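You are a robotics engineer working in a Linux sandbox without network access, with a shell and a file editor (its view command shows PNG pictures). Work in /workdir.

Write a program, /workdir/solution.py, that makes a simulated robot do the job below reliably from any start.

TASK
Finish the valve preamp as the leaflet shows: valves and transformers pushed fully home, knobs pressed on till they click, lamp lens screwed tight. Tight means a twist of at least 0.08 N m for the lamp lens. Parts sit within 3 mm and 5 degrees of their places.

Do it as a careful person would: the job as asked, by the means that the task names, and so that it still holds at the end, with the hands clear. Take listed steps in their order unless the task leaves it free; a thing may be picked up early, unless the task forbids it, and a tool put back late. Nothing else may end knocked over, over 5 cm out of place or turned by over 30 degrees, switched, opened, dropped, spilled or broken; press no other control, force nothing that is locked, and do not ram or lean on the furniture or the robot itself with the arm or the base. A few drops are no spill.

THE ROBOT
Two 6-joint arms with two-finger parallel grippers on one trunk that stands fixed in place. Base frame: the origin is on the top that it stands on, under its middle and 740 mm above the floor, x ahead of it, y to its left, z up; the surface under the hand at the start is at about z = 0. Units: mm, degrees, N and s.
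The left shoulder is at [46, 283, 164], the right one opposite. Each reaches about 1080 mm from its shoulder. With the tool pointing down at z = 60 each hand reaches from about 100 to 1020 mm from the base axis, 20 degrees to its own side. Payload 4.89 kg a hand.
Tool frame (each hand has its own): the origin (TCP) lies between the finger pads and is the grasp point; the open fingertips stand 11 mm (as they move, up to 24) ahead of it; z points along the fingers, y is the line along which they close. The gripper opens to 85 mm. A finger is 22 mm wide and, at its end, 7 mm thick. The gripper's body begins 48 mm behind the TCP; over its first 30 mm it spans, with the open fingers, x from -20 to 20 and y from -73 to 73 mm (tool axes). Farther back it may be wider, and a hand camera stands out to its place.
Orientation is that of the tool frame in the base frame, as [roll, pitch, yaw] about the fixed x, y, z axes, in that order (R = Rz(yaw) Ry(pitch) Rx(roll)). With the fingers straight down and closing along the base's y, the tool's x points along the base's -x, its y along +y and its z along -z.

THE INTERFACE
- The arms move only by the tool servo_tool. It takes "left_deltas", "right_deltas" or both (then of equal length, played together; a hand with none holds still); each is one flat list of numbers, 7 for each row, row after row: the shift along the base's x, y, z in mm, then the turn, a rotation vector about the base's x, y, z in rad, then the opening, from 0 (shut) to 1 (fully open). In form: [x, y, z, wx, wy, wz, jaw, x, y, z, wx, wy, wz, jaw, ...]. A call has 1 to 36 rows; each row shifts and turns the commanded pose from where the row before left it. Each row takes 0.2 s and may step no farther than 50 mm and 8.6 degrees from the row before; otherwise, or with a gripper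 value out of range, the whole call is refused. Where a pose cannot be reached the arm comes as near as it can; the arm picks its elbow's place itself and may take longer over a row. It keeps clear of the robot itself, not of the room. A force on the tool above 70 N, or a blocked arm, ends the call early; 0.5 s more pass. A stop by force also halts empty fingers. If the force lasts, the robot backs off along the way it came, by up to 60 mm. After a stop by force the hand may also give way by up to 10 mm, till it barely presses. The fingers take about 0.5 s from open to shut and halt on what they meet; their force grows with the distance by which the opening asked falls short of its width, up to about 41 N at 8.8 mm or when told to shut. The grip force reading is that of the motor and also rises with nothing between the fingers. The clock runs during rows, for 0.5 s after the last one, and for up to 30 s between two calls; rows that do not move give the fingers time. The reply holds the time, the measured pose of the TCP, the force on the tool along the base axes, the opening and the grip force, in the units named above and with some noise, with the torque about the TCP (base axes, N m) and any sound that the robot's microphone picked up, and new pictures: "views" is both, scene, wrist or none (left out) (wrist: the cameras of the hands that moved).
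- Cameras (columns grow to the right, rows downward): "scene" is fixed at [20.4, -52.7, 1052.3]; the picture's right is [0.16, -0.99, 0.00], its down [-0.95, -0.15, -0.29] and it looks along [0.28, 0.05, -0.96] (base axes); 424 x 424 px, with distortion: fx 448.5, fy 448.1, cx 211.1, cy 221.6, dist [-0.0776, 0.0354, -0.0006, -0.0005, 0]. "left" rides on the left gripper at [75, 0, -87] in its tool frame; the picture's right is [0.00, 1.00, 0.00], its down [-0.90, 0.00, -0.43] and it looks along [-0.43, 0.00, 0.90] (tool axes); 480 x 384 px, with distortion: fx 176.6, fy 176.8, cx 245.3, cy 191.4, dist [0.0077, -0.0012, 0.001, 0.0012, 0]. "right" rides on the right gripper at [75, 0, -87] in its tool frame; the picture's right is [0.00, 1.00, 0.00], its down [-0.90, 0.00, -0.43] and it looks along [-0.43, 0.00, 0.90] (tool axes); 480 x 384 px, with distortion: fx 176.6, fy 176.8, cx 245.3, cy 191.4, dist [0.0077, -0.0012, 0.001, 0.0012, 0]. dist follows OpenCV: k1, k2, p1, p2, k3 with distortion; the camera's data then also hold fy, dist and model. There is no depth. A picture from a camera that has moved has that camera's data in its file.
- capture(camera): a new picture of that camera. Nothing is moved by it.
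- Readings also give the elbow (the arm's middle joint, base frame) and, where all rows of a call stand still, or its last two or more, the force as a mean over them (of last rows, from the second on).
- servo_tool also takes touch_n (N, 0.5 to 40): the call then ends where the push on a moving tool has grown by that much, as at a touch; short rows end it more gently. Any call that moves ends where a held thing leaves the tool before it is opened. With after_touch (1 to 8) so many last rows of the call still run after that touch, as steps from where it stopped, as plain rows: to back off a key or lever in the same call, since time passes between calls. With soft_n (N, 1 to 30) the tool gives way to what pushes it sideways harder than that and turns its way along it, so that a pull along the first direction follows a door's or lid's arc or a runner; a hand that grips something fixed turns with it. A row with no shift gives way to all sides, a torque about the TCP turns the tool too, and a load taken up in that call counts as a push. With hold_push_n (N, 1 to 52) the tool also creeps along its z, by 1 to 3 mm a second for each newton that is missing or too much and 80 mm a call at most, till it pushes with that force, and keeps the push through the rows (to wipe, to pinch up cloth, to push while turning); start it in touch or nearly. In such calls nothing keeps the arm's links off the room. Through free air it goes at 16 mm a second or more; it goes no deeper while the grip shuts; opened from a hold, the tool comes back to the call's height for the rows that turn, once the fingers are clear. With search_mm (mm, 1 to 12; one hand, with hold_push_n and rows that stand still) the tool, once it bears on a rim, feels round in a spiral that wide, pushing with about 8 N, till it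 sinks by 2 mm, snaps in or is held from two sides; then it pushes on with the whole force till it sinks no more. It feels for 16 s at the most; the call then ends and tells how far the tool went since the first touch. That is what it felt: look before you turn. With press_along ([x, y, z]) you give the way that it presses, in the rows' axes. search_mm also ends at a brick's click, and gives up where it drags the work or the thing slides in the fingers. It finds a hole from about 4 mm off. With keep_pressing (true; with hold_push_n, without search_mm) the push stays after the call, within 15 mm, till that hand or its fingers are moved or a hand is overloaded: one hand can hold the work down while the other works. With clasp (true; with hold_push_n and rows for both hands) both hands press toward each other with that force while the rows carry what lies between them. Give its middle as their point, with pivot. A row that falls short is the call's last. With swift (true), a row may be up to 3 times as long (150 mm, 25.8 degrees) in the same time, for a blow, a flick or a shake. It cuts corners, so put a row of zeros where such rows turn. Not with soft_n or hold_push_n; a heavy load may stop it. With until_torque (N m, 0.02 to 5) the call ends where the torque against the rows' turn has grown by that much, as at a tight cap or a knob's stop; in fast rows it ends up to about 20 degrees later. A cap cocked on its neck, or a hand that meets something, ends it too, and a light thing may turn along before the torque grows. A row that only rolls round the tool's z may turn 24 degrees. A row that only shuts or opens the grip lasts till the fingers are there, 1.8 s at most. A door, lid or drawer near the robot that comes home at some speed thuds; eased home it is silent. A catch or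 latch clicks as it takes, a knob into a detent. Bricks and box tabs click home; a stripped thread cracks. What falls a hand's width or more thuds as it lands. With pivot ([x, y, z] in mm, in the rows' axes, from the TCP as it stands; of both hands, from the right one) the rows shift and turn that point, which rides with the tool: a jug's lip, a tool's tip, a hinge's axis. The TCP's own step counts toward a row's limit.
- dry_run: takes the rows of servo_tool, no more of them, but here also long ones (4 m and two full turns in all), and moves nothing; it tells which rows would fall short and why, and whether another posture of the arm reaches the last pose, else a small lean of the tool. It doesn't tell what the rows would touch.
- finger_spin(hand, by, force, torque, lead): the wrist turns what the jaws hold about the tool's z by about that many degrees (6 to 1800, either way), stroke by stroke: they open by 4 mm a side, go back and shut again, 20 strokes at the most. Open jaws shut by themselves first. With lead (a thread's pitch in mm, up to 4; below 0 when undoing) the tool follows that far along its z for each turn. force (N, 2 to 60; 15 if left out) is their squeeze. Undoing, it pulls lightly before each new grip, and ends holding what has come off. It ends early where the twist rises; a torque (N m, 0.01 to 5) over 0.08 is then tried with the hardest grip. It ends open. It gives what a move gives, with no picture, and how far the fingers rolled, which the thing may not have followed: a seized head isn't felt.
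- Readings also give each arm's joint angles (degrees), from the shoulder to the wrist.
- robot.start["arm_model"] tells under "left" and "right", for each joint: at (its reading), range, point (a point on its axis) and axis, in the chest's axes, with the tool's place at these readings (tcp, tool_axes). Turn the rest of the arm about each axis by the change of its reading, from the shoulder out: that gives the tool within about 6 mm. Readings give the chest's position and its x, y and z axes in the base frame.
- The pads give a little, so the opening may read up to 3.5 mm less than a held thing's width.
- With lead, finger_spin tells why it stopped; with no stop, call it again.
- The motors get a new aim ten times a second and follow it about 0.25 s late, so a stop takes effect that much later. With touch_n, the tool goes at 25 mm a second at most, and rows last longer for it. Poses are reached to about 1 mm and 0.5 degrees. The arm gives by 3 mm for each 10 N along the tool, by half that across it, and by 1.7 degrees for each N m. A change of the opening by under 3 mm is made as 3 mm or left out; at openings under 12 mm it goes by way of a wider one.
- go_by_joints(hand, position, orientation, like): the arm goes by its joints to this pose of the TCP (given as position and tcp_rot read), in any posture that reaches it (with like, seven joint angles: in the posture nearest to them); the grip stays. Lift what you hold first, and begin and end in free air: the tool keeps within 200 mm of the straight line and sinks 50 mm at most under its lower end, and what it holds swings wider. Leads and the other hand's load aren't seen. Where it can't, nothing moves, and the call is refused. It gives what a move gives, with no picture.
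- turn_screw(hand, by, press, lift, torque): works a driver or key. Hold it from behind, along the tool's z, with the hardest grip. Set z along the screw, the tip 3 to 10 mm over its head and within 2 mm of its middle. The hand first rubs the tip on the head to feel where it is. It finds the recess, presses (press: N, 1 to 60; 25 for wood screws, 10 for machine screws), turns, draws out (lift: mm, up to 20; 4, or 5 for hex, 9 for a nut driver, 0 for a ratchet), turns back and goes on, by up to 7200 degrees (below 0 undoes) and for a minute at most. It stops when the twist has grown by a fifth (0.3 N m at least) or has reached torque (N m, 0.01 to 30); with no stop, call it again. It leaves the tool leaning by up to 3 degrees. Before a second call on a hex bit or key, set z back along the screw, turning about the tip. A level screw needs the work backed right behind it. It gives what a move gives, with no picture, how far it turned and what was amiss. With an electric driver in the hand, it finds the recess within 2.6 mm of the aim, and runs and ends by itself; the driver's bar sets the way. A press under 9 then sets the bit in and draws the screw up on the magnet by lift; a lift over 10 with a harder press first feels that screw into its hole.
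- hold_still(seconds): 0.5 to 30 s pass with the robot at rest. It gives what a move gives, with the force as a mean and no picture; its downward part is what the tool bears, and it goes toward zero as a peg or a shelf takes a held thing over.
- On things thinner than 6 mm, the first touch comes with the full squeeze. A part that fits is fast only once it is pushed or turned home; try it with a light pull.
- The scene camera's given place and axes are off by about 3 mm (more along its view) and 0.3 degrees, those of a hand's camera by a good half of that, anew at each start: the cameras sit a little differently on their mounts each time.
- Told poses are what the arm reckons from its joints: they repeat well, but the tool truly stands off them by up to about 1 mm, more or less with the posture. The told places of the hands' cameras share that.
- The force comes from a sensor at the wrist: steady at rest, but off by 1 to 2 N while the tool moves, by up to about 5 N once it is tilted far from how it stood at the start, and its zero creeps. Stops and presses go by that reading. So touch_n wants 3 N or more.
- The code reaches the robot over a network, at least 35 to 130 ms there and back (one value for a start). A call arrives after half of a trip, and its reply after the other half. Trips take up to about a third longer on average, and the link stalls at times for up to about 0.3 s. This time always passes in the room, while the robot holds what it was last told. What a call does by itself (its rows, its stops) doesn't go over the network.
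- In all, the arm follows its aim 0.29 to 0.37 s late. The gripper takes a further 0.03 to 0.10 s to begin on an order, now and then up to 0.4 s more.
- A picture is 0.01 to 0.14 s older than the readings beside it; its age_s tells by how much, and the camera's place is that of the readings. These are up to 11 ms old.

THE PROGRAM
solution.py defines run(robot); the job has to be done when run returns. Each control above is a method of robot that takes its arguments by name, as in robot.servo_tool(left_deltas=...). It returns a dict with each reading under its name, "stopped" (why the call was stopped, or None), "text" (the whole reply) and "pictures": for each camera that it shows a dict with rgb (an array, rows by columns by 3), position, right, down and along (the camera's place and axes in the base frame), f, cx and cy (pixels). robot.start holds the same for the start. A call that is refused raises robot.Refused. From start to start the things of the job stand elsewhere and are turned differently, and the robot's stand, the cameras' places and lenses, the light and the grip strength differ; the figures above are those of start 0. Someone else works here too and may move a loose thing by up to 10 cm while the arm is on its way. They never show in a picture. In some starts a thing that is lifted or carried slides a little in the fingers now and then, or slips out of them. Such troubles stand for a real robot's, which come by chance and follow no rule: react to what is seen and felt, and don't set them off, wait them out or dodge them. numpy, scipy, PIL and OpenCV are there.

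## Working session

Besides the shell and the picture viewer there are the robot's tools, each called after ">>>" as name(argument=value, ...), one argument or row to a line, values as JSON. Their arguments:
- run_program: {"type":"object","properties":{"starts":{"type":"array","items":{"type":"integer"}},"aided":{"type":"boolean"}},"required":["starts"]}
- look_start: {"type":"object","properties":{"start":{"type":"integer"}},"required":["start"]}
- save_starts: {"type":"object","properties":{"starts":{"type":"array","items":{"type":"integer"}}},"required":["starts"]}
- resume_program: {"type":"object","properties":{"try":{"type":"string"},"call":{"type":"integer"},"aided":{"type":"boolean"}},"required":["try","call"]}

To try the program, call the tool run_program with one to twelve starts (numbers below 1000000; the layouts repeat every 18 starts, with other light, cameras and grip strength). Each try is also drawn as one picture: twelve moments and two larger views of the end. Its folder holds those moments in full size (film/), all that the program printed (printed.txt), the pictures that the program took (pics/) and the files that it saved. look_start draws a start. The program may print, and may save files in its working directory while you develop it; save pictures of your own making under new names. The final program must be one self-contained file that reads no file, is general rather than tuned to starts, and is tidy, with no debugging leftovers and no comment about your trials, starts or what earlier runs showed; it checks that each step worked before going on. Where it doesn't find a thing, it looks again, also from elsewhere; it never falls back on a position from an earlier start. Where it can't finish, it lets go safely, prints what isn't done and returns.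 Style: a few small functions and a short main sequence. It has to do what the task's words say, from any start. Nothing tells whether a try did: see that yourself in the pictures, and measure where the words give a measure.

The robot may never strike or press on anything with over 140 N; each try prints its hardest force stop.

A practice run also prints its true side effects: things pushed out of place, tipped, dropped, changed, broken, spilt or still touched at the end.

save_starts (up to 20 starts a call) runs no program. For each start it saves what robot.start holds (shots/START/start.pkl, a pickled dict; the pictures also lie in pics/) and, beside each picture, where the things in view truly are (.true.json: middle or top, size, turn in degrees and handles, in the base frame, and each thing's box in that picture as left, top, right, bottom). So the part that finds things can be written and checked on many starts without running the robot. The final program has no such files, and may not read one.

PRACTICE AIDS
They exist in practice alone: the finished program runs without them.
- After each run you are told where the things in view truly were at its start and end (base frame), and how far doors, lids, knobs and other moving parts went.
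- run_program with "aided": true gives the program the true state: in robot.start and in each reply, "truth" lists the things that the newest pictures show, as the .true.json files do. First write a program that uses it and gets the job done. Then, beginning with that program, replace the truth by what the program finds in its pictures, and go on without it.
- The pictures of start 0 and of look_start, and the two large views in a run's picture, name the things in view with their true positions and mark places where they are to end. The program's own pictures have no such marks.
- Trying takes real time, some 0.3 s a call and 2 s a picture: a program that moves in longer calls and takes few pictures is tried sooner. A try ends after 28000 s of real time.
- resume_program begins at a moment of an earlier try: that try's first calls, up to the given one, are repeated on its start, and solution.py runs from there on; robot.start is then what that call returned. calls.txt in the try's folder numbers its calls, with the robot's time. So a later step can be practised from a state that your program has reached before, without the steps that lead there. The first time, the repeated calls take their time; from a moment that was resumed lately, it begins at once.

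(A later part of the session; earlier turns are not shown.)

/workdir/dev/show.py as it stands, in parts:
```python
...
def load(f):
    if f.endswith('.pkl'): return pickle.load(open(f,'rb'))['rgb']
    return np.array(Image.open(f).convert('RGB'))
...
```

```bash
cd /workdir && ls -la . dev data runs pics | head -120 && cat dev/base.py && cat dev/cam.py
```

```text
.:
total 48
drwxr-xr-x  8 agent agent 4096 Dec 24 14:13 .
drwxr-xr-x 22 root  root  4096 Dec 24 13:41 ..
drwxr-xr-x  2 agent agent 4096 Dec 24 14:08 data
drwxr-xr-x  2 agent agent 4096 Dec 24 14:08 dev
drwxr-xr-x  2 agent agent 4096 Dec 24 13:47 pics
drwxr-xr-x 26 agent agent 4096 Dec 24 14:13 runs
drwxr-xr-x 20 agent agent 4096 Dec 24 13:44 shots
-rw-r--r--  1 agent agent 5115 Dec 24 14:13 solution.py
drwxr-xr-x  3 agent agent 4096 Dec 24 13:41 start0
-rw-r--r--  1 agent agent  863 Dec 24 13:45 truths.py

data:
total 116900
drwxr-xr-x 2 agent agent    4096 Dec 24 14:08 .
drwxr-xr-x 8 agent agent    4096 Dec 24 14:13 ..
-rw-r--r-- 1 agent agent 6647637 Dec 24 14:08 survey0.pkl
-rw-r--r-- 1 agent agent 6647936 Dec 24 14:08 survey1.pkl
-rw-r--r-- 1 agent agent 6647784 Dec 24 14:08 survey10.pkl
-rw-r--r-- 1 agent agent 6647637 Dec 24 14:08 survey11.pkl
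-rw-r--r-- 1 agent agent 6647955 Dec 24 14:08 survey12.pkl
-rw-r--r-- 1 agent agent 6647637 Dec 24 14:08 survey13.pkl
-rw-r--r-- 1 agent agent 6647637 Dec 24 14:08 survey14.pkl
-rw-r--r-- 1 agent agent 6647942 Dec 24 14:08 survey15.pkl
-rw-r--r-- 1 agent agent 6647942 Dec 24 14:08 survey16.pkl
-rw-r--r-- 1 agent agent 6647955 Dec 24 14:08 survey17.pkl
-rw-r--r-- 1 agent agent 6647936 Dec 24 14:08 survey2.pkl
-rw-r--r-- 1 agent agent 6647637 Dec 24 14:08 survey3.pkl
-rw-r--r-- 1 agent agent 6647637 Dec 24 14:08 survey4.pkl
-rw-r--r-- 1 agent agent 6647936 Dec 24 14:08 survey5.pkl
-rw-r--r-- 1 agent agent 6647778 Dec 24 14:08 survey6.pkl
-rw-r--r-- 1 agent agent 6647637 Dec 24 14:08 survey7.pkl
-rw-r--r-- 1 agent agent 6647942 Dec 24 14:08 survey8.pkl
-rw-r--r-- 1 agent agent 6647955 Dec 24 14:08 survey9.pkl

dev:
total 36
drwxr-xr-x 2 agent agent 4096 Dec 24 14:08 .
drwxr-xr-x 8 agent agent 4096 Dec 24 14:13 ..
-rw-r--r-- 1 agent agent 3164 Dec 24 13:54 ba.py
-rw-r--r-- 1 agent agent  415 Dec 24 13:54 ba0.pkl
-rw-r--r-- 1 agent agent 2689 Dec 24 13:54 base.py
-rw-r--r-- 1 agent agent 1793 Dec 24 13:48 cam.py
-rw-r--r-- 1 agent agent  342 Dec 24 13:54 he0.pkl
-rw-r--r-- 1 agent agent  851 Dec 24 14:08 mosaic.py
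-rw-r--r-- 1 agent agent  985 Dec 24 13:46 show.py

pics:
total 20452
drwxr-xr-x 2 agent agent    4096 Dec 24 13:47 .
drwxr-xr-x 8 agent agent    4096 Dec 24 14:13 ..
-rw-r--r-- 1 agent agent 2953318 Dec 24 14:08 m0.png
-rw-r--r-- 1 agent agent 2986973 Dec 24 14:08 m1.png
-rw-r--r-- 1 agent agent 2907730 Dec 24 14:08 m2.png
-rw-r--r-- 1 agent agent 1328684 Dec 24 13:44 s0.png
-rw-r--r-- 1 agent agent 3580353 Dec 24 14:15 v.png
-rw-r--r-- 1 agent agent 2226468 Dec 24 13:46 v2.png
-rw-r--r-- 1 agent agent 2912023 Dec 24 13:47 v3.png
-rw-r--r-- 1 agent agent 2022686 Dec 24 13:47 v4.png

runs:
total 104
drwxr-xr-x 26 agent agent 4096 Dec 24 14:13 .
drwxr-xr-x  8 agent agent 4096 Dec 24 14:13 ..
drwxr-xr-x  3 agent agent 4096 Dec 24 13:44 002_start1
drwxr-xr-x  4 agent agent 4096 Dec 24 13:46 003_start0
drwxr-xr-x  4 agent agent 4096 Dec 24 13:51 004_start0
drwxr-xr-x  4 agent agent 4096 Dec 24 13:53 005_start0
drwxr-xr-x  4 agent agent 4096 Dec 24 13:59 006_start0
drwxr-xr-x  4 agent agent 4096 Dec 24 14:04 007_start0
drwxr-xr-x  4 agent agent 4096 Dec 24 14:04 007_start1
drwxr-xr-x  4 agent agent 4096 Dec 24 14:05 007_start2
drwxr-xr-x  4 agent agent 4096 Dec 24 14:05 007_start3
drwxr-xr-x  4 agent agent 4096 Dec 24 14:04 007_start4
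drwxr-xr-x  4 agent agent 4096 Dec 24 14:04 007_start5
drwxr-xr-x  4 agent agent 4096 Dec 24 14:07 008_start10
drwxr-xr-x  4 agent agent 4096 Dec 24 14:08 008_start11
drwxr-xr-x  4 agent agent 4096 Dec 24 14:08 008_start12
drwxr-xr-x  4 agent agent 4096 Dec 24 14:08 008_start13
drwxr-xr-x  4 agent agent 4096 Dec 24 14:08 008_start14
drwxr-xr-x  4 agent agent 4096 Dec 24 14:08 008_start15
drwxr-xr-x  4 agent agent 4096 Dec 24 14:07 008_start16
drwxr-xr-x  4 agent agent 4096 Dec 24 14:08 008_start17
drwxr-xr-x  4 agent agent 4096 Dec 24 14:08 008_start6
drwxr-xr-x  4 agent agent 4096 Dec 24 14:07 008_start7
drwxr-xr-x  4 agent agent 4096 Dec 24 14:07 008_start8
drwxr-xr-x  4 agent agent 4096 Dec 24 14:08 008_start9
drwxr-xr-x  4 agent agent 4096 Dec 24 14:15 009_start0
import pickle
import numpy as np
import cv2
from scipy.spatial.transform import Rotation as Rot

np.set_printoptions(precision=2, suppress=True)
DOWN = np.diag([-1.0, 1.0, -1.0])

def rz(a): return Rot.from_euler('z', a, degrees=True).as_matrix()
def ry(a): return Rot.from_euler('y', a, degrees=True).as_matrix()
def rx(a): return Rot.from_euler('x', a, degrees=True).as_matrix()

class Arm:
    def __init__(s, robot, side):
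        s.robot, s.side = robot, side
        s.read(robot.start); s.jaw = min(1.0, s.width / 85)
    def read(s, r):
        s.r = r
        s.p = np.array(r[s.side + '_position'], float)
        s.R = Rot.from_euler('xyz', r[s.side + '_tcp_rot'], degrees=True).as_matrix()
        s.width = r[s.side + '_width']
        s.f = np.array(r[s.side + '_contact_force'])
        s.m = np.array(r[s.side + '_moment'])
        s.q = r[s.side + '_joint angles']
        return r
    def servo(s, rows, **k):
        return s.read(s.robot.servo_tool(**{s.side + '_deltas': [float(x) for r in rows for x in r]}, **k))
    def rows(s, p, R, jaw, step, turn=7.5):
        d = np.array(p, float) - s.p
        w = Rot.from_matrix(R @ s.R.T).as_rotvec()
        n = int(max(1, np.ceil(np.linalg.norm(d) / step), np.ceil(np.degrees(np.linalg.norm(w)) / turn)))
        return [[*(d / n), *(w / n), jaw]] * n
    def move(s, p, R=None, jaw=None, step=40, **k):
        if jaw is not None: s.jaw = jaw
        rows = s.rows(p, s.R if R is None else R, s.jaw, step)
        while len(rows) > 36:
            s.servo(rows[:36]); rows = rows[36:]
        if not k and len(rows) < 35: rows = rows + [[0, 0, 0, 0, 0, 0, s.jaw]] * 2
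        r = s.servo(rows, **k)
        if r['stopped'] and not k: print('stopped', r['stopped'])
        return r
    def st(s, tag=''):
        extra = [l for l in s.r['text'].split('\n') if not l.startswith(('left', 'right', 'chest', 'time_s'))]
        print(tag, s.p, np.round(Rot.from_matrix(s.R).as_euler('xyz', degrees=True), 1), 'F', s.f, 'M', s.m, 'w', s.width, s.r[s.side + '_grasp_force'], extra, 't', s.r['time_s'])
    def truth(s, *names):
        r = s.robot.capture(camera='scene')
        for t in r.get('truth', []):
            if any(n in t['name'] for n in names): print('   T', t['name'], t['centre'], t['yaw'], t['tilt'], t['foot_top_z'])
    def grip(s, jaw):
        s.jaw = jaw
        return s.servo([[0, 0, 0, 0, 0, 0, jaw]])
    def snap(s, name=None):
        r = s.robot.capture(camera=s.side)
        pic = r['pictures'][s.side]
        if name: pickle.dump(dict(pic, p=s.p, R=s.R, width=s.width), open(name + '.pkl', 'wb'))
        return pic
    def cam_at(s, c, R):
        s.move(np.array(c) - R @ [75, 0, -87], R)
import numpy as np, cv2, pickle
from scipy.spatial.transform import Rotation as Rot
class View:
    def __init__(s, pic):
        s.rgb = pic['rgb']; s.c = np.array(pic['position'], float)
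        s.A = np.array([pic['right'], pic['down'], pic['along']], float)
        s.K = np.array([[pic['f'], 0, pic['cx']], [0, pic.get('fy', pic['f']), pic['cy']], [0, 0, 1]])
        s.dist = np.array(pic.get('dist', np.zeros(5)), float); s.pic = pic
    def px(s, P):
        q = (np.asarray(P, float) - s.c) @ s.A.T
        x, y = q[..., 0] / q[..., 2], q[..., 1] / q[..., 2]
        k1, k2, p1, p2, k3 = s.dist; r = x * x + y * y; g = 1 + r * (k1 + r * (k2 + r * k3))
        return np.stack([s.K[0, 0] * (x * g + 2 * p1 * x * y + p2 * (r + 2 * x * x)) + s.K[0, 2], s.K[1, 1] * (y * g + p1 * (r + 2 * y * y) + 2 * p2 * x * y) + s.K[1, 2]], -1)
    def ray(s, uv):
        n = cv2.undistortPoints(np.array(uv, float).reshape(-1, 1, 2), s.K, s.dist).reshape(-1, 2)
        d = np.c_[n, np.ones(len(n))] @ s.A
        return (d / np.linalg.norm(d, axis=1, keepdims=True)).reshape(np.shape(uv)[:-1] + (3,))
    def hit(s, uv, z):
        d = s.ray(uv); return s.c + d * ((z - s.c[2]) / d[..., 2:])
    def ortho(s, x0, x1, y0, y1, z, res=0.5):
        X, Y = np.meshgrid(np.arange(x1, x0, -res), np.arange(y1, y0, -res), indexing='ij')
        uv = s.px(np.stack([X, Y, np.full_like(X, z)], -1)).astype(np.float32)
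        return cv2.remap(s.rgb, uv[..., 0], uv[..., 1], cv2.INTER_CUBIC)
def lv(f): return View(pickle.load(open(f, 'rb')))
def tri(vs, uvs):
    A = np.zeros((3, 3)); b = np.zeros(3)
    for v, uv in zip(vs, uvs):
        d = v.ray(uv); M = np.eye(3) - np.outer(d, d); A += M; b += M @ v.c
    P = np.linalg.solve(A, b)
    return P, [np.round(v.px(P) - uv, 1) for v, uv in zip(vs, uvs)]
```

View /workdir/pics/v.png

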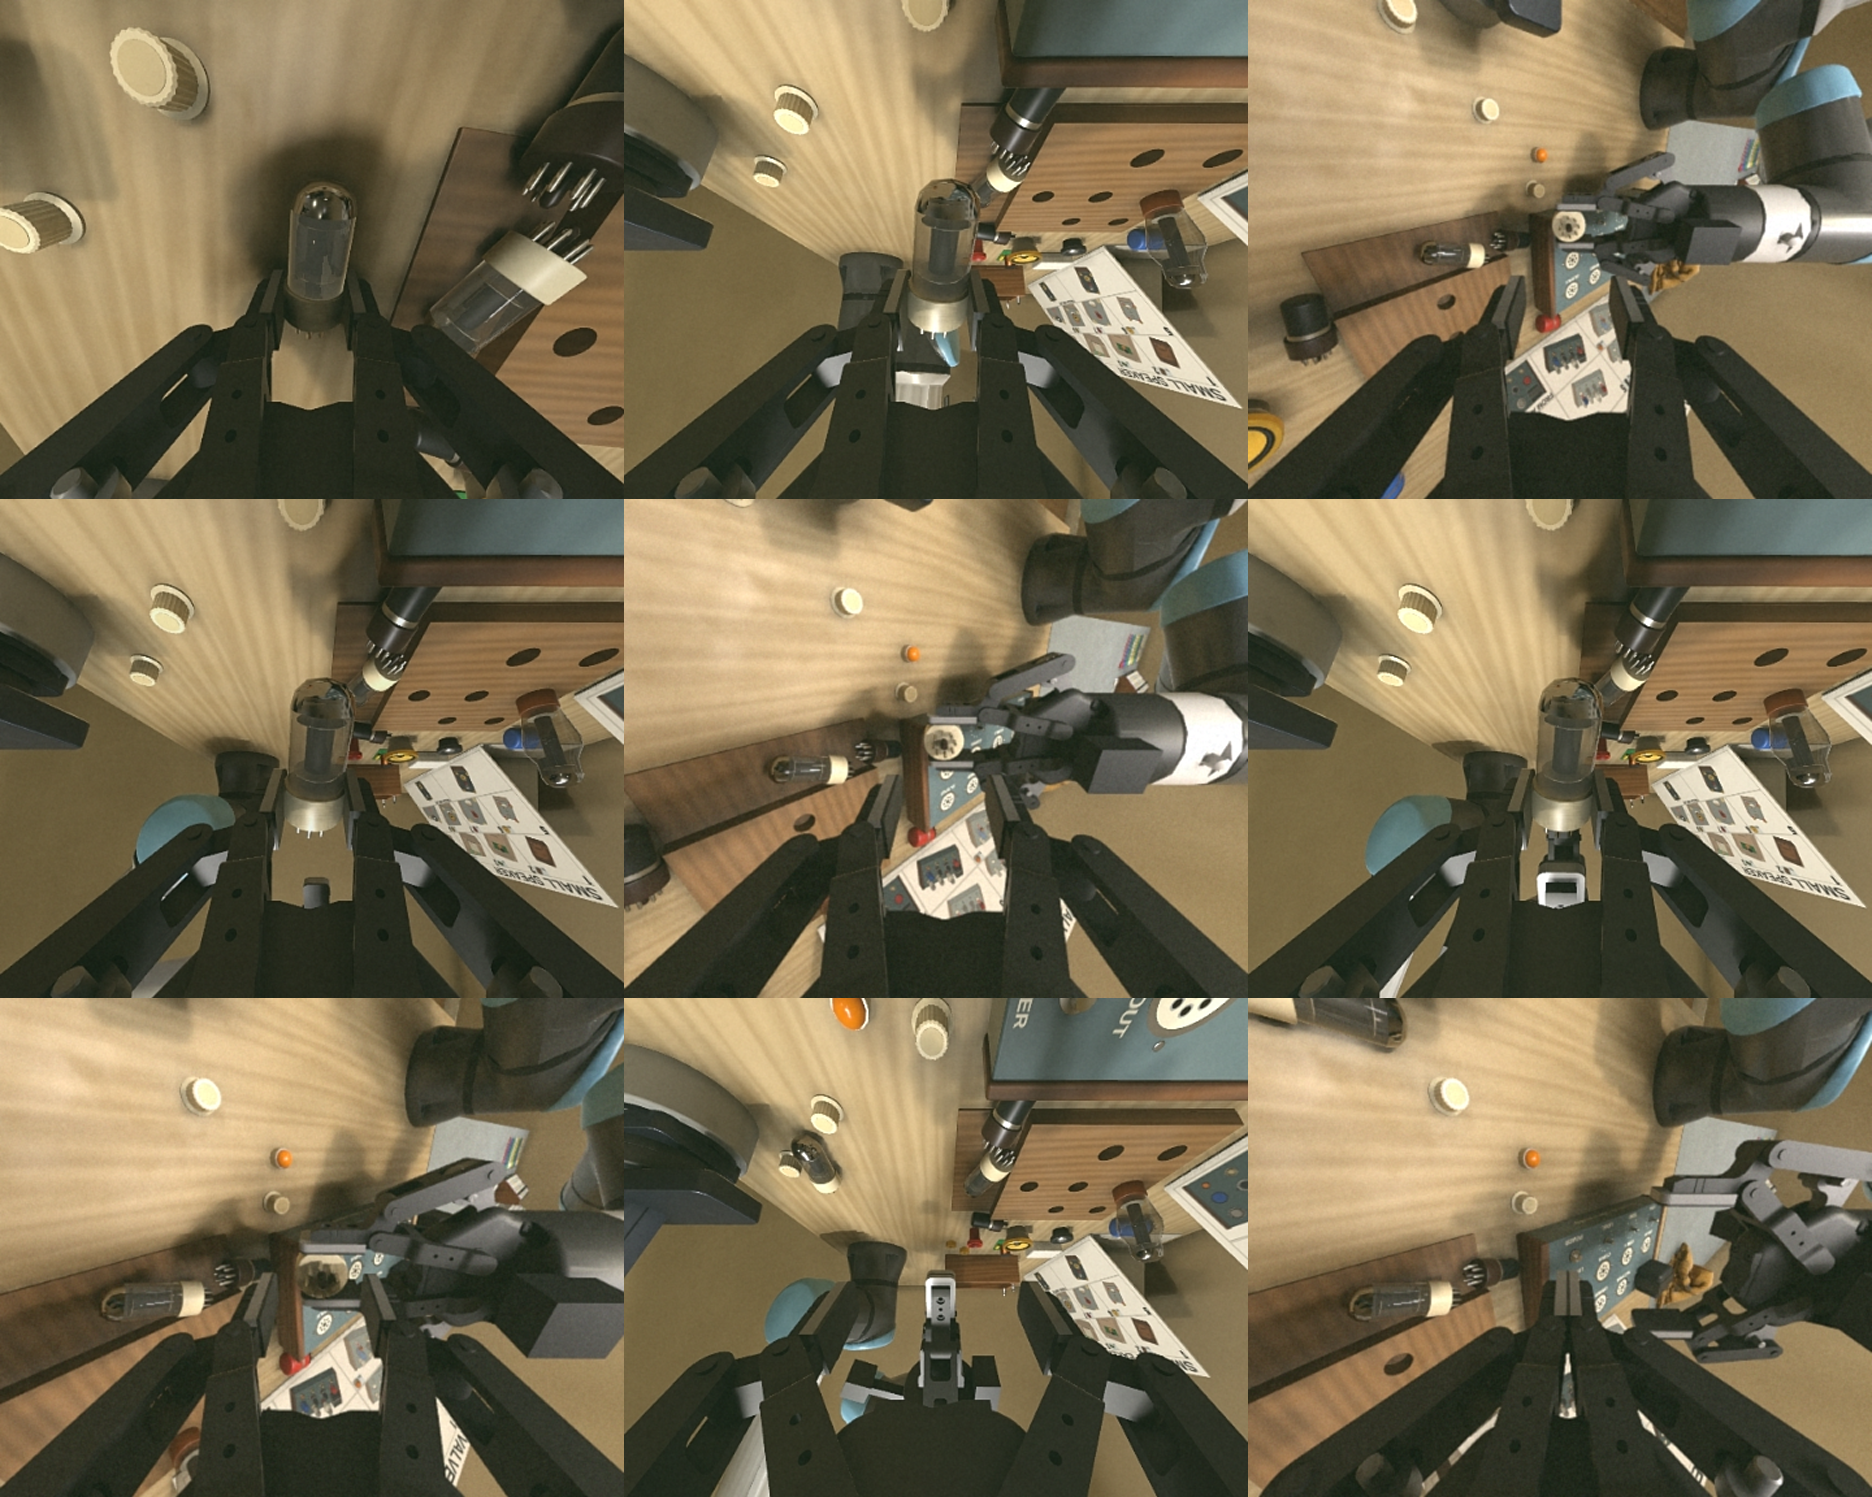

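View /workdir/pics/m0.png

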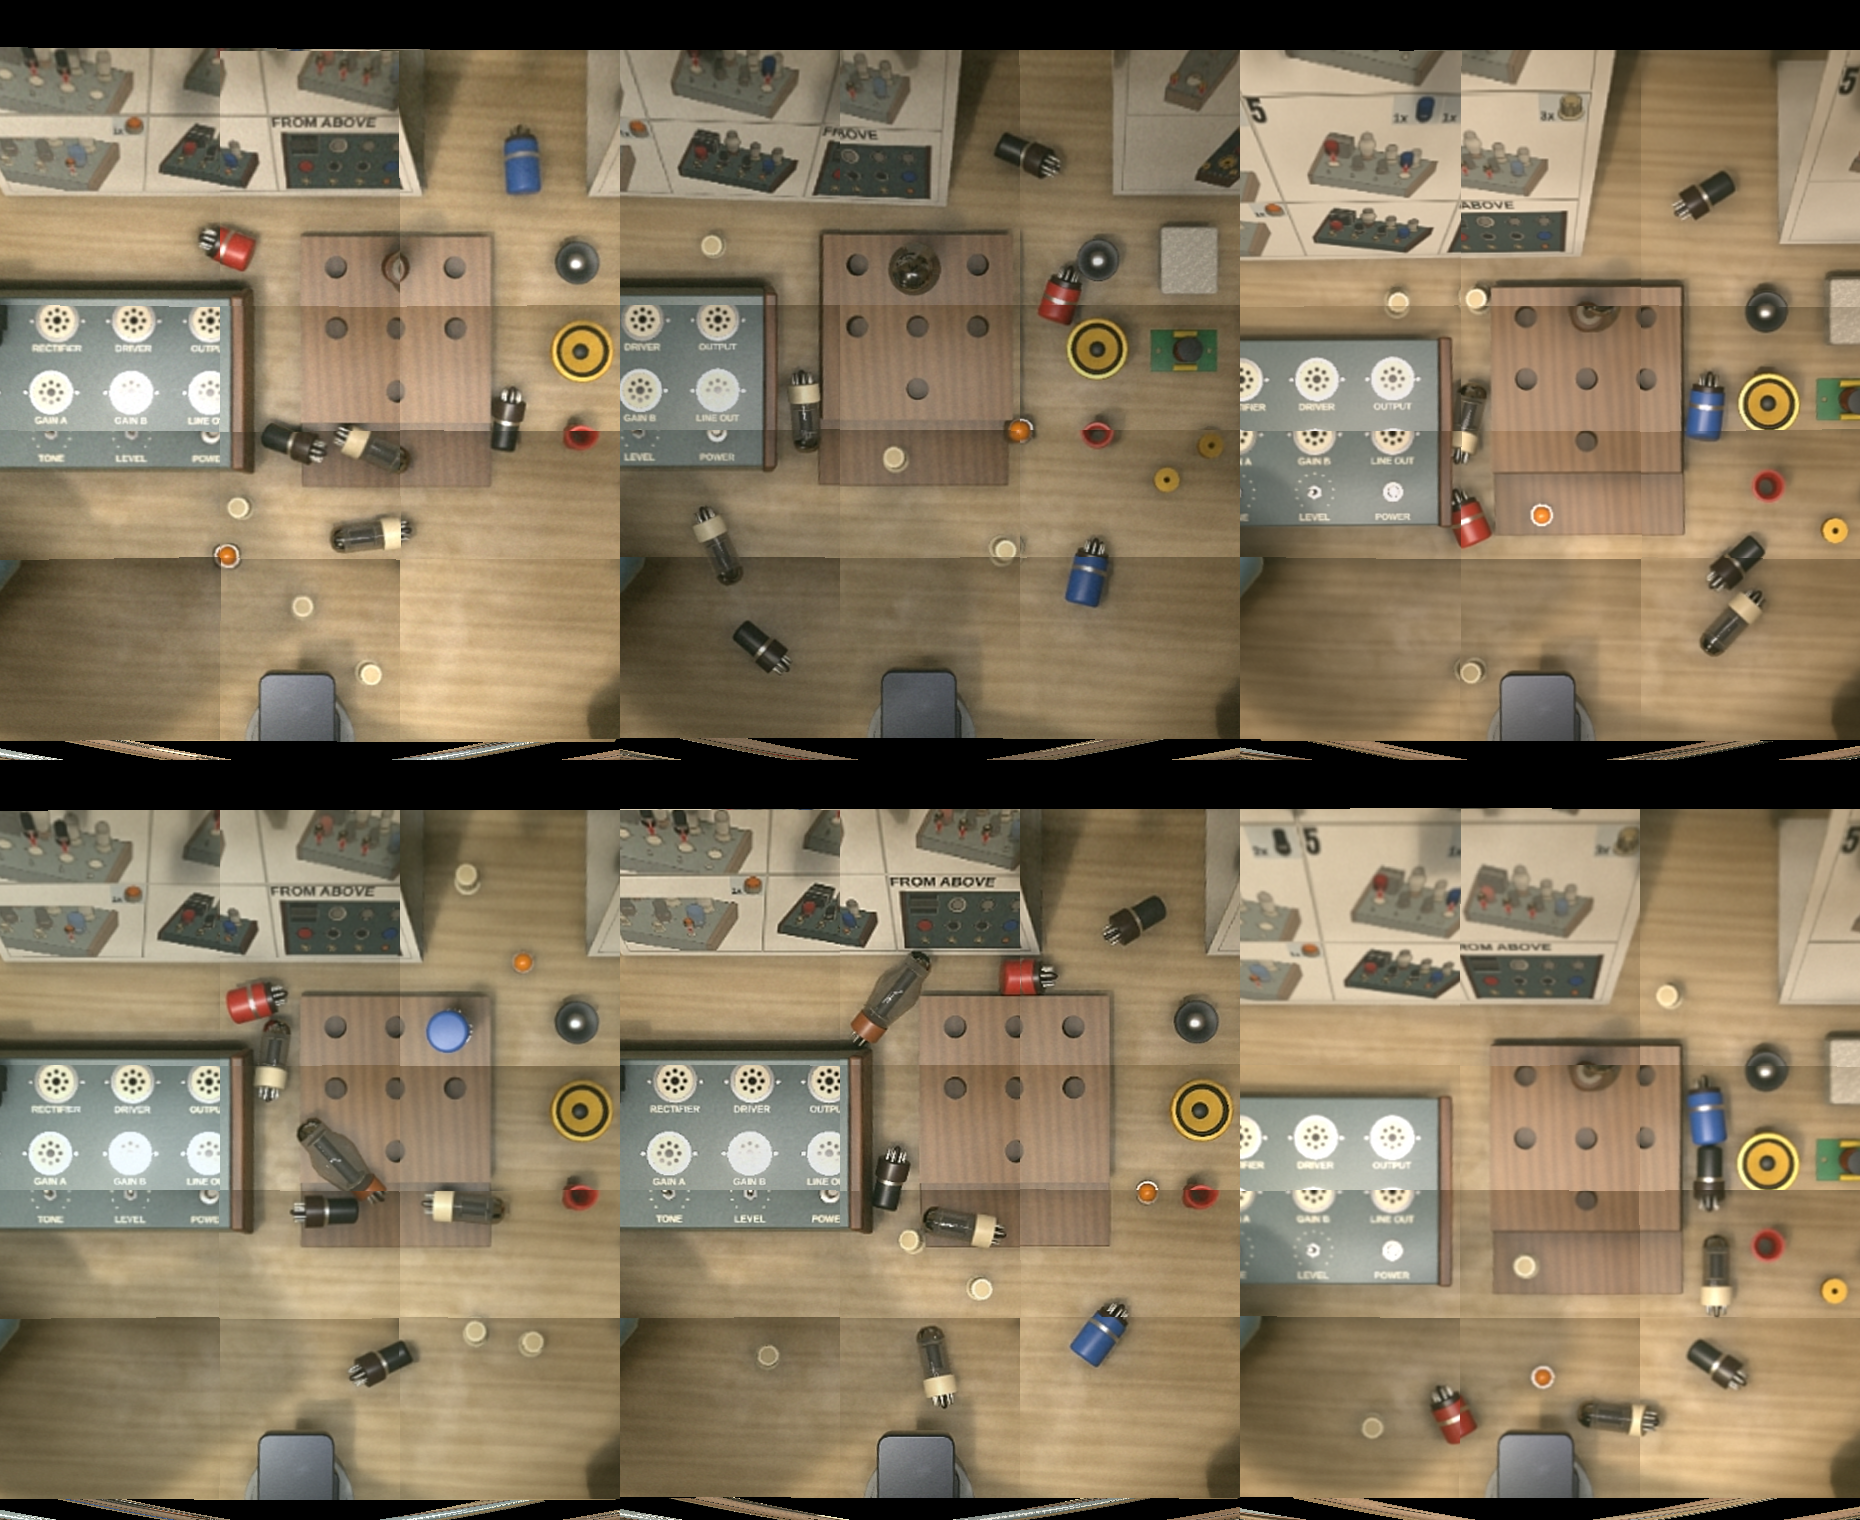

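```bash
cd /workdir && cat dev/mosaic.py dev/show.py dev/ba.py && python3 -c "
import pickle
d=pickle.load(open('data/survey3.pkl','rb'))
for t in d['truth']: print({k:v for k,v in t.items() if k not in ('box',)})
print({k:(v if k!='rgb' else v.shape) for k,v in d['pics'][0].items()})
s=pickle.load(open('shots/0/start.pkl','rb')); print(s.keys()); print(s['arm_model']['right'])
"
```

```text
import sys; sys.path.insert(0,'dev')
from cam import *
from show import *
def mosaic(n,z=16,res=1.0):
    D=pickle.load(open(f'data/survey{n}.pkl','rb'))
    X,Y=np.meshgrid(np.arange(730,-30,-res),np.arange(300,-320,-res),indexing='ij')
    best=np.full(X.shape,1e9);out=np.zeros(X.shape+(3,),np.uint8)
    for p in D['pics']:
        v=View(p); im=v.ortho(-30,730,-320,300,z,res); uv=v.px(np.stack([X,Y,np.full_like(X,z)],-1))
        d=np.hypot(X-v.c[0],Y-v.c[1]); d[(uv[...,1]>215)|(uv[...,1]<1)]=1e9
        m=d<best; out[m]=im[m]; best[m]=d[m]
    return out
if __name__=='__main__':
    for k in range(3): mont([mosaic(n) for n in range(6*k,6*k+6)],3,1,f'pics/m{k}.png')
    D=pickle.load(open('data/survey0.pkl','rb'))
    for t in D['truth']:
        if 'valve' not in t['name'] or 'rack' in t['name']: print(t['name'],t['centre'],t['size'])
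import sys,pickle,numpy as np,cv2
from PIL import Image
def load(f):
    if f.endswith('.pkl'): return pickle.load(open(f,'rb'))['rgb']
    return np.array(Image.open(f).convert('RGB'))
def mont(ims,cols,scale=1,out='pics/v.png',crop=None):
    if crop: ims=[i[crop[1]:crop[3],crop[0]:crop[2]] for i in ims]
    ims=[cv2.resize(np.ascontiguousarray(i),None,fx=scale,fy=scale,interpolation=cv2.INTER_CUBIC) for i in ims]
    h=max(i.shape[0] for i in ims);w=max(i.shape[1] for i in ims)
    rows=(len(ims)+cols-1)//cols
    W=np.zeros((rows*h,cols*w,3),np.uint8)
    for k,i in enumerate(ims):
        if i.ndim==2: i=np.dstack([i]*3)
        W[k//cols*h:k//cols*h+i.shape[0],k%cols*w:k%cols*w+i.shape[1]]=i
    Image.fromarray(W).save(out)
if __name__=='__main__':
    out,cols,scale=sys.argv[1],int(sys.argv[2]),float(sys.argv[3])
    fs=sys.argv[4:];crop=None
    if ',' in fs[0]: crop=[int(x) for x in fs[0].split(',')];fs=fs[1:]
    mont([load(f) for f in fs],cols,scale,out,crop)
import sys; sys.path.insert(0,'dev')
from cam import *
from show import *
from scipy.optimize import least_squares
np.set_printoptions(precision=2,suppress=True)
d='runs/005_start0/'
V=[lv(d+f'c{i}.pkl') for i in range(12)]
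S=np.array([[405,235],[405,167],[405,99],[342,309],[342,239],[342,169],[342,99]],float)
res=0.25
g=np.arange(-14,14.01,res); X,Y=np.meshgrid(g,g,indexing='ij')
T=(np.hypot(X,Y)>3.6).astype(np.float32)
for k in range(8): T*=np.hypot(X-8.7*np.cos(k*np.pi/4),Y-8.7*np.sin(k*np.pi/4))>1.9
T=cv2.GaussianBlur(T,(0,0),2.5)
obs=[];ims=[]
for i,v in enumerate(V):
    for j,s in enumerate(S):
        g2=np.arange(-21,21.01,res); X2,Y2=np.meshgrid(g2+s[0],g2+s[1],indexing='ij')
        uv=v.px(np.stack([X2,Y2,np.full_like(X2,52)],-1)).astype(np.float32)
        im=cv2.remap(v.rgb.mean(2).astype(np.float32),uv[...,0],uv[...,1],cv2.INTER_CUBIC)
        m=cv2.matchTemplate(im,T,cv2.TM_CCOEFF_NORMED,mask=(np.hypot(X,Y)<13.5).astype(np.float32))
        m=np.nan_to_num(m,posinf=0); a,b=np.unravel_index(m.argmax(),m.shape)
        if m.max()>0.7:
            P=[s[0]-7+a*res,s[1]-7+b*res,52]; obs.append((i,j,v.px(P),m.max()))
print(len(obs),np.array([o[3] for o in obs]))
def proj(v,h,P):
    # correction in camera frame
    q=(P-v.c)@v.A.T; q=Rot.from_rotvec(h[3:]/100).apply(q-h[:3]); return v.px(q@v.A+v.c)
def f(x):
    L=x[12:].reshape(-1,3)
    return np.concatenate([proj(V[i],x[6*(i//6):6*(i//6)+6],L[j])-uv for i,j,uv,_ in obs]+[x[:12]*0.02])
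x0=np.r_[np.zeros(12),np.c_[S,np.full(7,52)].ravel()]
r=least_squares(f,x0,loss='soft_l1',f_scale=0.5); print(r.x[:12].reshape(2,6)); print(r.x[12:].reshape(-1,3)); 
e=f(r.x)[:-12].reshape(-1,2); print(np.sqrt((e**2).mean()))
for i in range(12): print(i,e[[o[0]==i for o in obs]].mean(0),e[[o[0]==i for o in obs]].std(0))
for h in (0,1):
    ob=[o for o in obs if o[0]//6==h]
    def f2(x):
        L=x[6:].reshape(-1,3)
        return np.concatenate([proj(V[i],x[:6],L[j])-uv for i,j,uv,_ in ob]+[x[:6]*0.02])
    r2=least_squares(f2,x0[6:],loss='soft_l1',f_scale=0.5); print(r2.x[:6]); print(r2.x[6:].reshape(-1,3),np.sqrt((f2(r2.x)**2).mean()))
pickle.dump(r.x,open('dev/ba0.pkl','wb'))
N=np.array([[55,30],[55,-37],[55,-104],[-8,104],[-8,35],[-8,-35],[-8,-104]],float)
H=[]
for h in (0,1):
    ob=[o for o in obs if o[0]//6==h]
    def f3(x):
        L=np.c_[N@Rot.from_euler('z',x[9]/100).as_matrix()[:2,:2].T,np.zeros(7)]+x[6:9]
        return np.concatenate([proj(V[i],x[:6],L[j])-uv for i,j,uv,_ in ob]+[x[:6]*[.1,.1,.1,.6,.6,.6],[(x[8]-52)*0.5,x[9]*0.2]])
    r3=least_squares(f3,np.r_[np.zeros(6),350,205,52,0],loss='soft_l1',f_scale=0.5); print(r3.x,np.sqrt((f3(r3.x)**2).mean())); H.append(r3.x)
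def fix(v,h):
    Rc=Rot.from_rotvec(h[3:6]/100).as_matrix(); v.c=v.c+h[:3]@v.A; v.A=Rc@v.A; return v
for i,v in enumerate(V): fix(v,H[i//6])
ims=[]
for i,z in ((1,50),(7,50),(1,68),(7,68),(3,68),(5,68)):
    im=V[i].ortho(265,315,80,330,z,0.25).copy()
    o=H[i//6][6:8]-[350,205]
    for y in (309,240,170,101): cv2.drawMarker(im,(int((330-y-o[1])*4),int((315-290-o[0])*4)),(255,0,0),cv2.MARKER_CROSS,10,1)
    ims.append(im)
mont(ims,1,1.0)
pickle.dump(H,open('dev/he0.pkl','wb'))
{'name': 'tall glass valve', 'centre': [328.0, -41.0, 40.0], 'size': [43.0, 43.0, 112.0], 'yaw': -39.0, 'tilt': 82, 'foot_top_z': [2.0, 78.0]}
{'name': 'short glass valve', 'centre': [284.0, -163.0, 19.0], 'size': [32.0, 32.0, 84.0], 'yaw': -170.0, 'tilt': 92, 'foot_top_z': [-1.0, 39.0]}
{'name': 'short glass valve', 'centre': [431.0, 27.0, 16.0], 'size': [32.0, 32.0, 84.0], 'yaw': 74.0, 'tilt': 92, 'foot_top_z': [-5.0, 36.0]}
{'name': 'transformer module', 'centre': [491.0, 40.0, 17.0], 'size': [35.0, 35.0, 58.0], 'yaw': 106.0, 'tilt': 90, 'foot_top_z': [0.0, 35.0]}
{'name': 'metal valve', 'centre': [280.0, -23.0, 20.0], 'size': [32.0, 32.0, 66.0], 'yaw': -171.0, 'tilt': 95, 'foot_top_z': [-6.0, 45.0]}
{'name': 'metal valve', 'centre': [127.0, -78.0, 16.0], 'size': [32.0, 32.0, 66.0], 'yaw': -95.0, 'tilt': 95, 'foot_top_z': [-4.0, 36.0]}
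{'name': 'transformer module', 'centre': [465.0, -155.0, 40.0], 'size': [35.0, 35.0, 68.0], 'yaw': -90.0, 'tilt': 0, 'foot_top_z': [6.0, 74.0]}
{'name': 'control knob', 'centre': [160.0, -175.0, 10.0], 'size': [27.0, 26.0, 20.0], 'yaw': 157.0, 'tilt': 0, 'foot_top_z': [0.0, 20.0]}
{'name': 'control knob', 'centre': [149.0, -232.0, 10.0], 'size': [27.0, 26.0, 20.0], 'yaw': 76.0, 'tilt': 0, 'foot_top_z': [0.0, 20.0]}
{'name': 'control knob', 'centre': [616.0, -166.0, 10.0], 'size': [27.0, 26.0, 20.0], 'yaw': -90.0, 'tilt': 0, 'foot_top_z': [0.0, 20.0]}
{'name': 'lamp lens', 'centre': [530.0, -223.0, 10.0], 'size': [22.0, 22.0, 20.0], 'yaw': -127.0, 'tilt': 0, 'foot_top_z': [0.0, 20.0]}
{'name': 'tweeter', 'centre': [470.0, -275.0, 12.0], 'size': [42.0, 42.0, 24.0], 'yaw': -90.0, 'tilt': 0, 'foot_top_z': [0.0, 24.0]}
{'name': 'woofer', 'centre': [380.0, -275.0, 19.0], 'size': [58.0, 58.0, 38.0], 'yaw': -90.0, 'tilt': 0, 'foot_top_z': [0.0, 38.0]}
{'name': 'felt block', 'centre': [470.0, -365.0, 13.0], 'size': [56.0, 66.0, 26.0], 'yaw': -90.0, 'tilt': 0, 'foot_top_z': [0.0, 26.0]}
{'name': 'valve rack', 'centre': [370.0, -95.0, 10.0], 'size': [190.0, 250.0, 20.0], 'yaw': -90.0, 'tilt': 0, 'foot_top_z': [0.0, 20.0]}
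{'name': 'leaflet', 'centre': [628.0, 91.0, 133.0], 'size': [420.0, 193.0, 265.0], 'yaw': -90.0, 'tilt': 0, 'foot_top_z': [0.0, 265.0]}
{'name': 'preamp chassis', 'centre': [350.0, 205.0, 52.0], 'size': [314.0, 184.0, 104.0], 'yaw': -90.0, 'tilt': 0, 'foot_top_z': [0.0, 104.0]}
{'name': 'yellow band t-shirt', 'centre': [578.0, 645.0, 35.0], 'corners': [[475.0, 709.0, 8.0], [539.0, 560.0, 10.0], [686.0, 578.0, 4.0], [606.0, 745.0, 6.0]], 'top_z': 127.0, 'own_corners': [[658.0, 641.0, 2.0], [583.0, 623.0, 1.0], [561.0, 744.0, 1.0], [638.0, 572.0, 3.0]], 'lies_open': 0.17, 'neck': [486.0, 698.0, 2.0]}
{'name': 'port tube', 'centre': [295.0, -275.0, 18.0], 'size': [31.0, 31.0, 36.0], 'yaw': -90.0, 'tilt': 0, 'foot_top_z': [0.0, 36.0]}
{'name': 'thumb nut', 'centre': [250.0, -345.0, 7.0], 'size': [25.0, 25.0, 14.0], 'yaw': 90.0, 'tilt': 0, 'foot_top_z': [0.0, 14.0]}
{'name': 'thumb nut', 'centre': [285.0, -390.0, 7.0], 'size': [25.0, 25.0, 14.0], 'yaw': 90.0, 'tilt': 0, 'foot_top_z': [0.0, 14.0]}
{'position': array([ 484.7, -189.2,  316.7]), 'right': array([ 0.e+00,  1.e+00, -2.e-04]), 'down': array([0.9031, 0.    , 0.4294]), 'along': array([ 4.294e-01, -2.000e-04, -9.031e-01]), 'f': 176.6, 'cx': 245.3, 'cy': 191.4, 'fy': 176.8, 'dist': array([ 0.0077, -0.0012,  0.001 ,  0.0012,  0.    ]), 'model': 'radial', 'age_s': 0.044, 'rgb': (384, 480, 3), 'p': array([ 559.9, -189.8,  229.9]), 'R': array([[-1.00000000e+00, -1.22464680e-16, -1.49975978e-32],
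       [-1.22464680e-16,  1.00000000e+00,  1.22464680e-16],
       [ 0.00000000e+00,  1.22464680e-16, -1.00000000e+00]]), 'q': [10.6, 7.9, 0.0, 98.9, 106.7, 90.0, 10.6], 'width': 85.3}
dict_keys(['stopped', 'text', 'time_s', 'left_position', 'left_tcp_rot', 'left_contact_force', 'left_moment', 'left_width', 'left_grasp_force', 'left_joint angles', 'left_elbow', 'right_position', 'right_tcp_rot', 'right_contact_force', 'right_moment', 'right_width', 'right_grasp_force', 'right_joint angles', 'right_elbow', 'chest position', 'chest axes', 'pictures', 'arm_model'])
{'at': [5.62, 1.82, 0.0, 86.26, 87.99, 90.06, 5.57], 'range': [[-170.0, 170.0], [-95.0, 112.0], [0.0, 0.0], [2.0, 164.0], [-66.0, 273.0], [-170.0, 170.0], [-175.0, 175.0]], 'point': [[60.0, -420.0, 0.0], [46.5, -282.7, 0.0], [46.5, -282.7, 0.0], [72.8, -411.7, 424.8], [462.7, -373.4, 438.0], [450.2, -247.0, 438.0], [549.6, -237.3, 337.8]], 'axis': [[0.0, 0.0, 1.0], [-0.0979, 0.9952, 0.0], [0.0, 0.0, 0.0], [-0.0979, 0.9952, 0.0], [0.0979, -0.9952, 0.0], [-0.9952, -0.0979, 0.0016], [-0.0015, -0.0013, -1.0]], 'slides': [False, False, False, False, False, False, False], 'tcp': [549.4, -237.5, 195.8], 'tool_axes': [[-1.0, -0.0009, 0.0015], [-0.0009, 1.0, -0.0013], [-0.0015, -0.0013, -1.0]]}
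```

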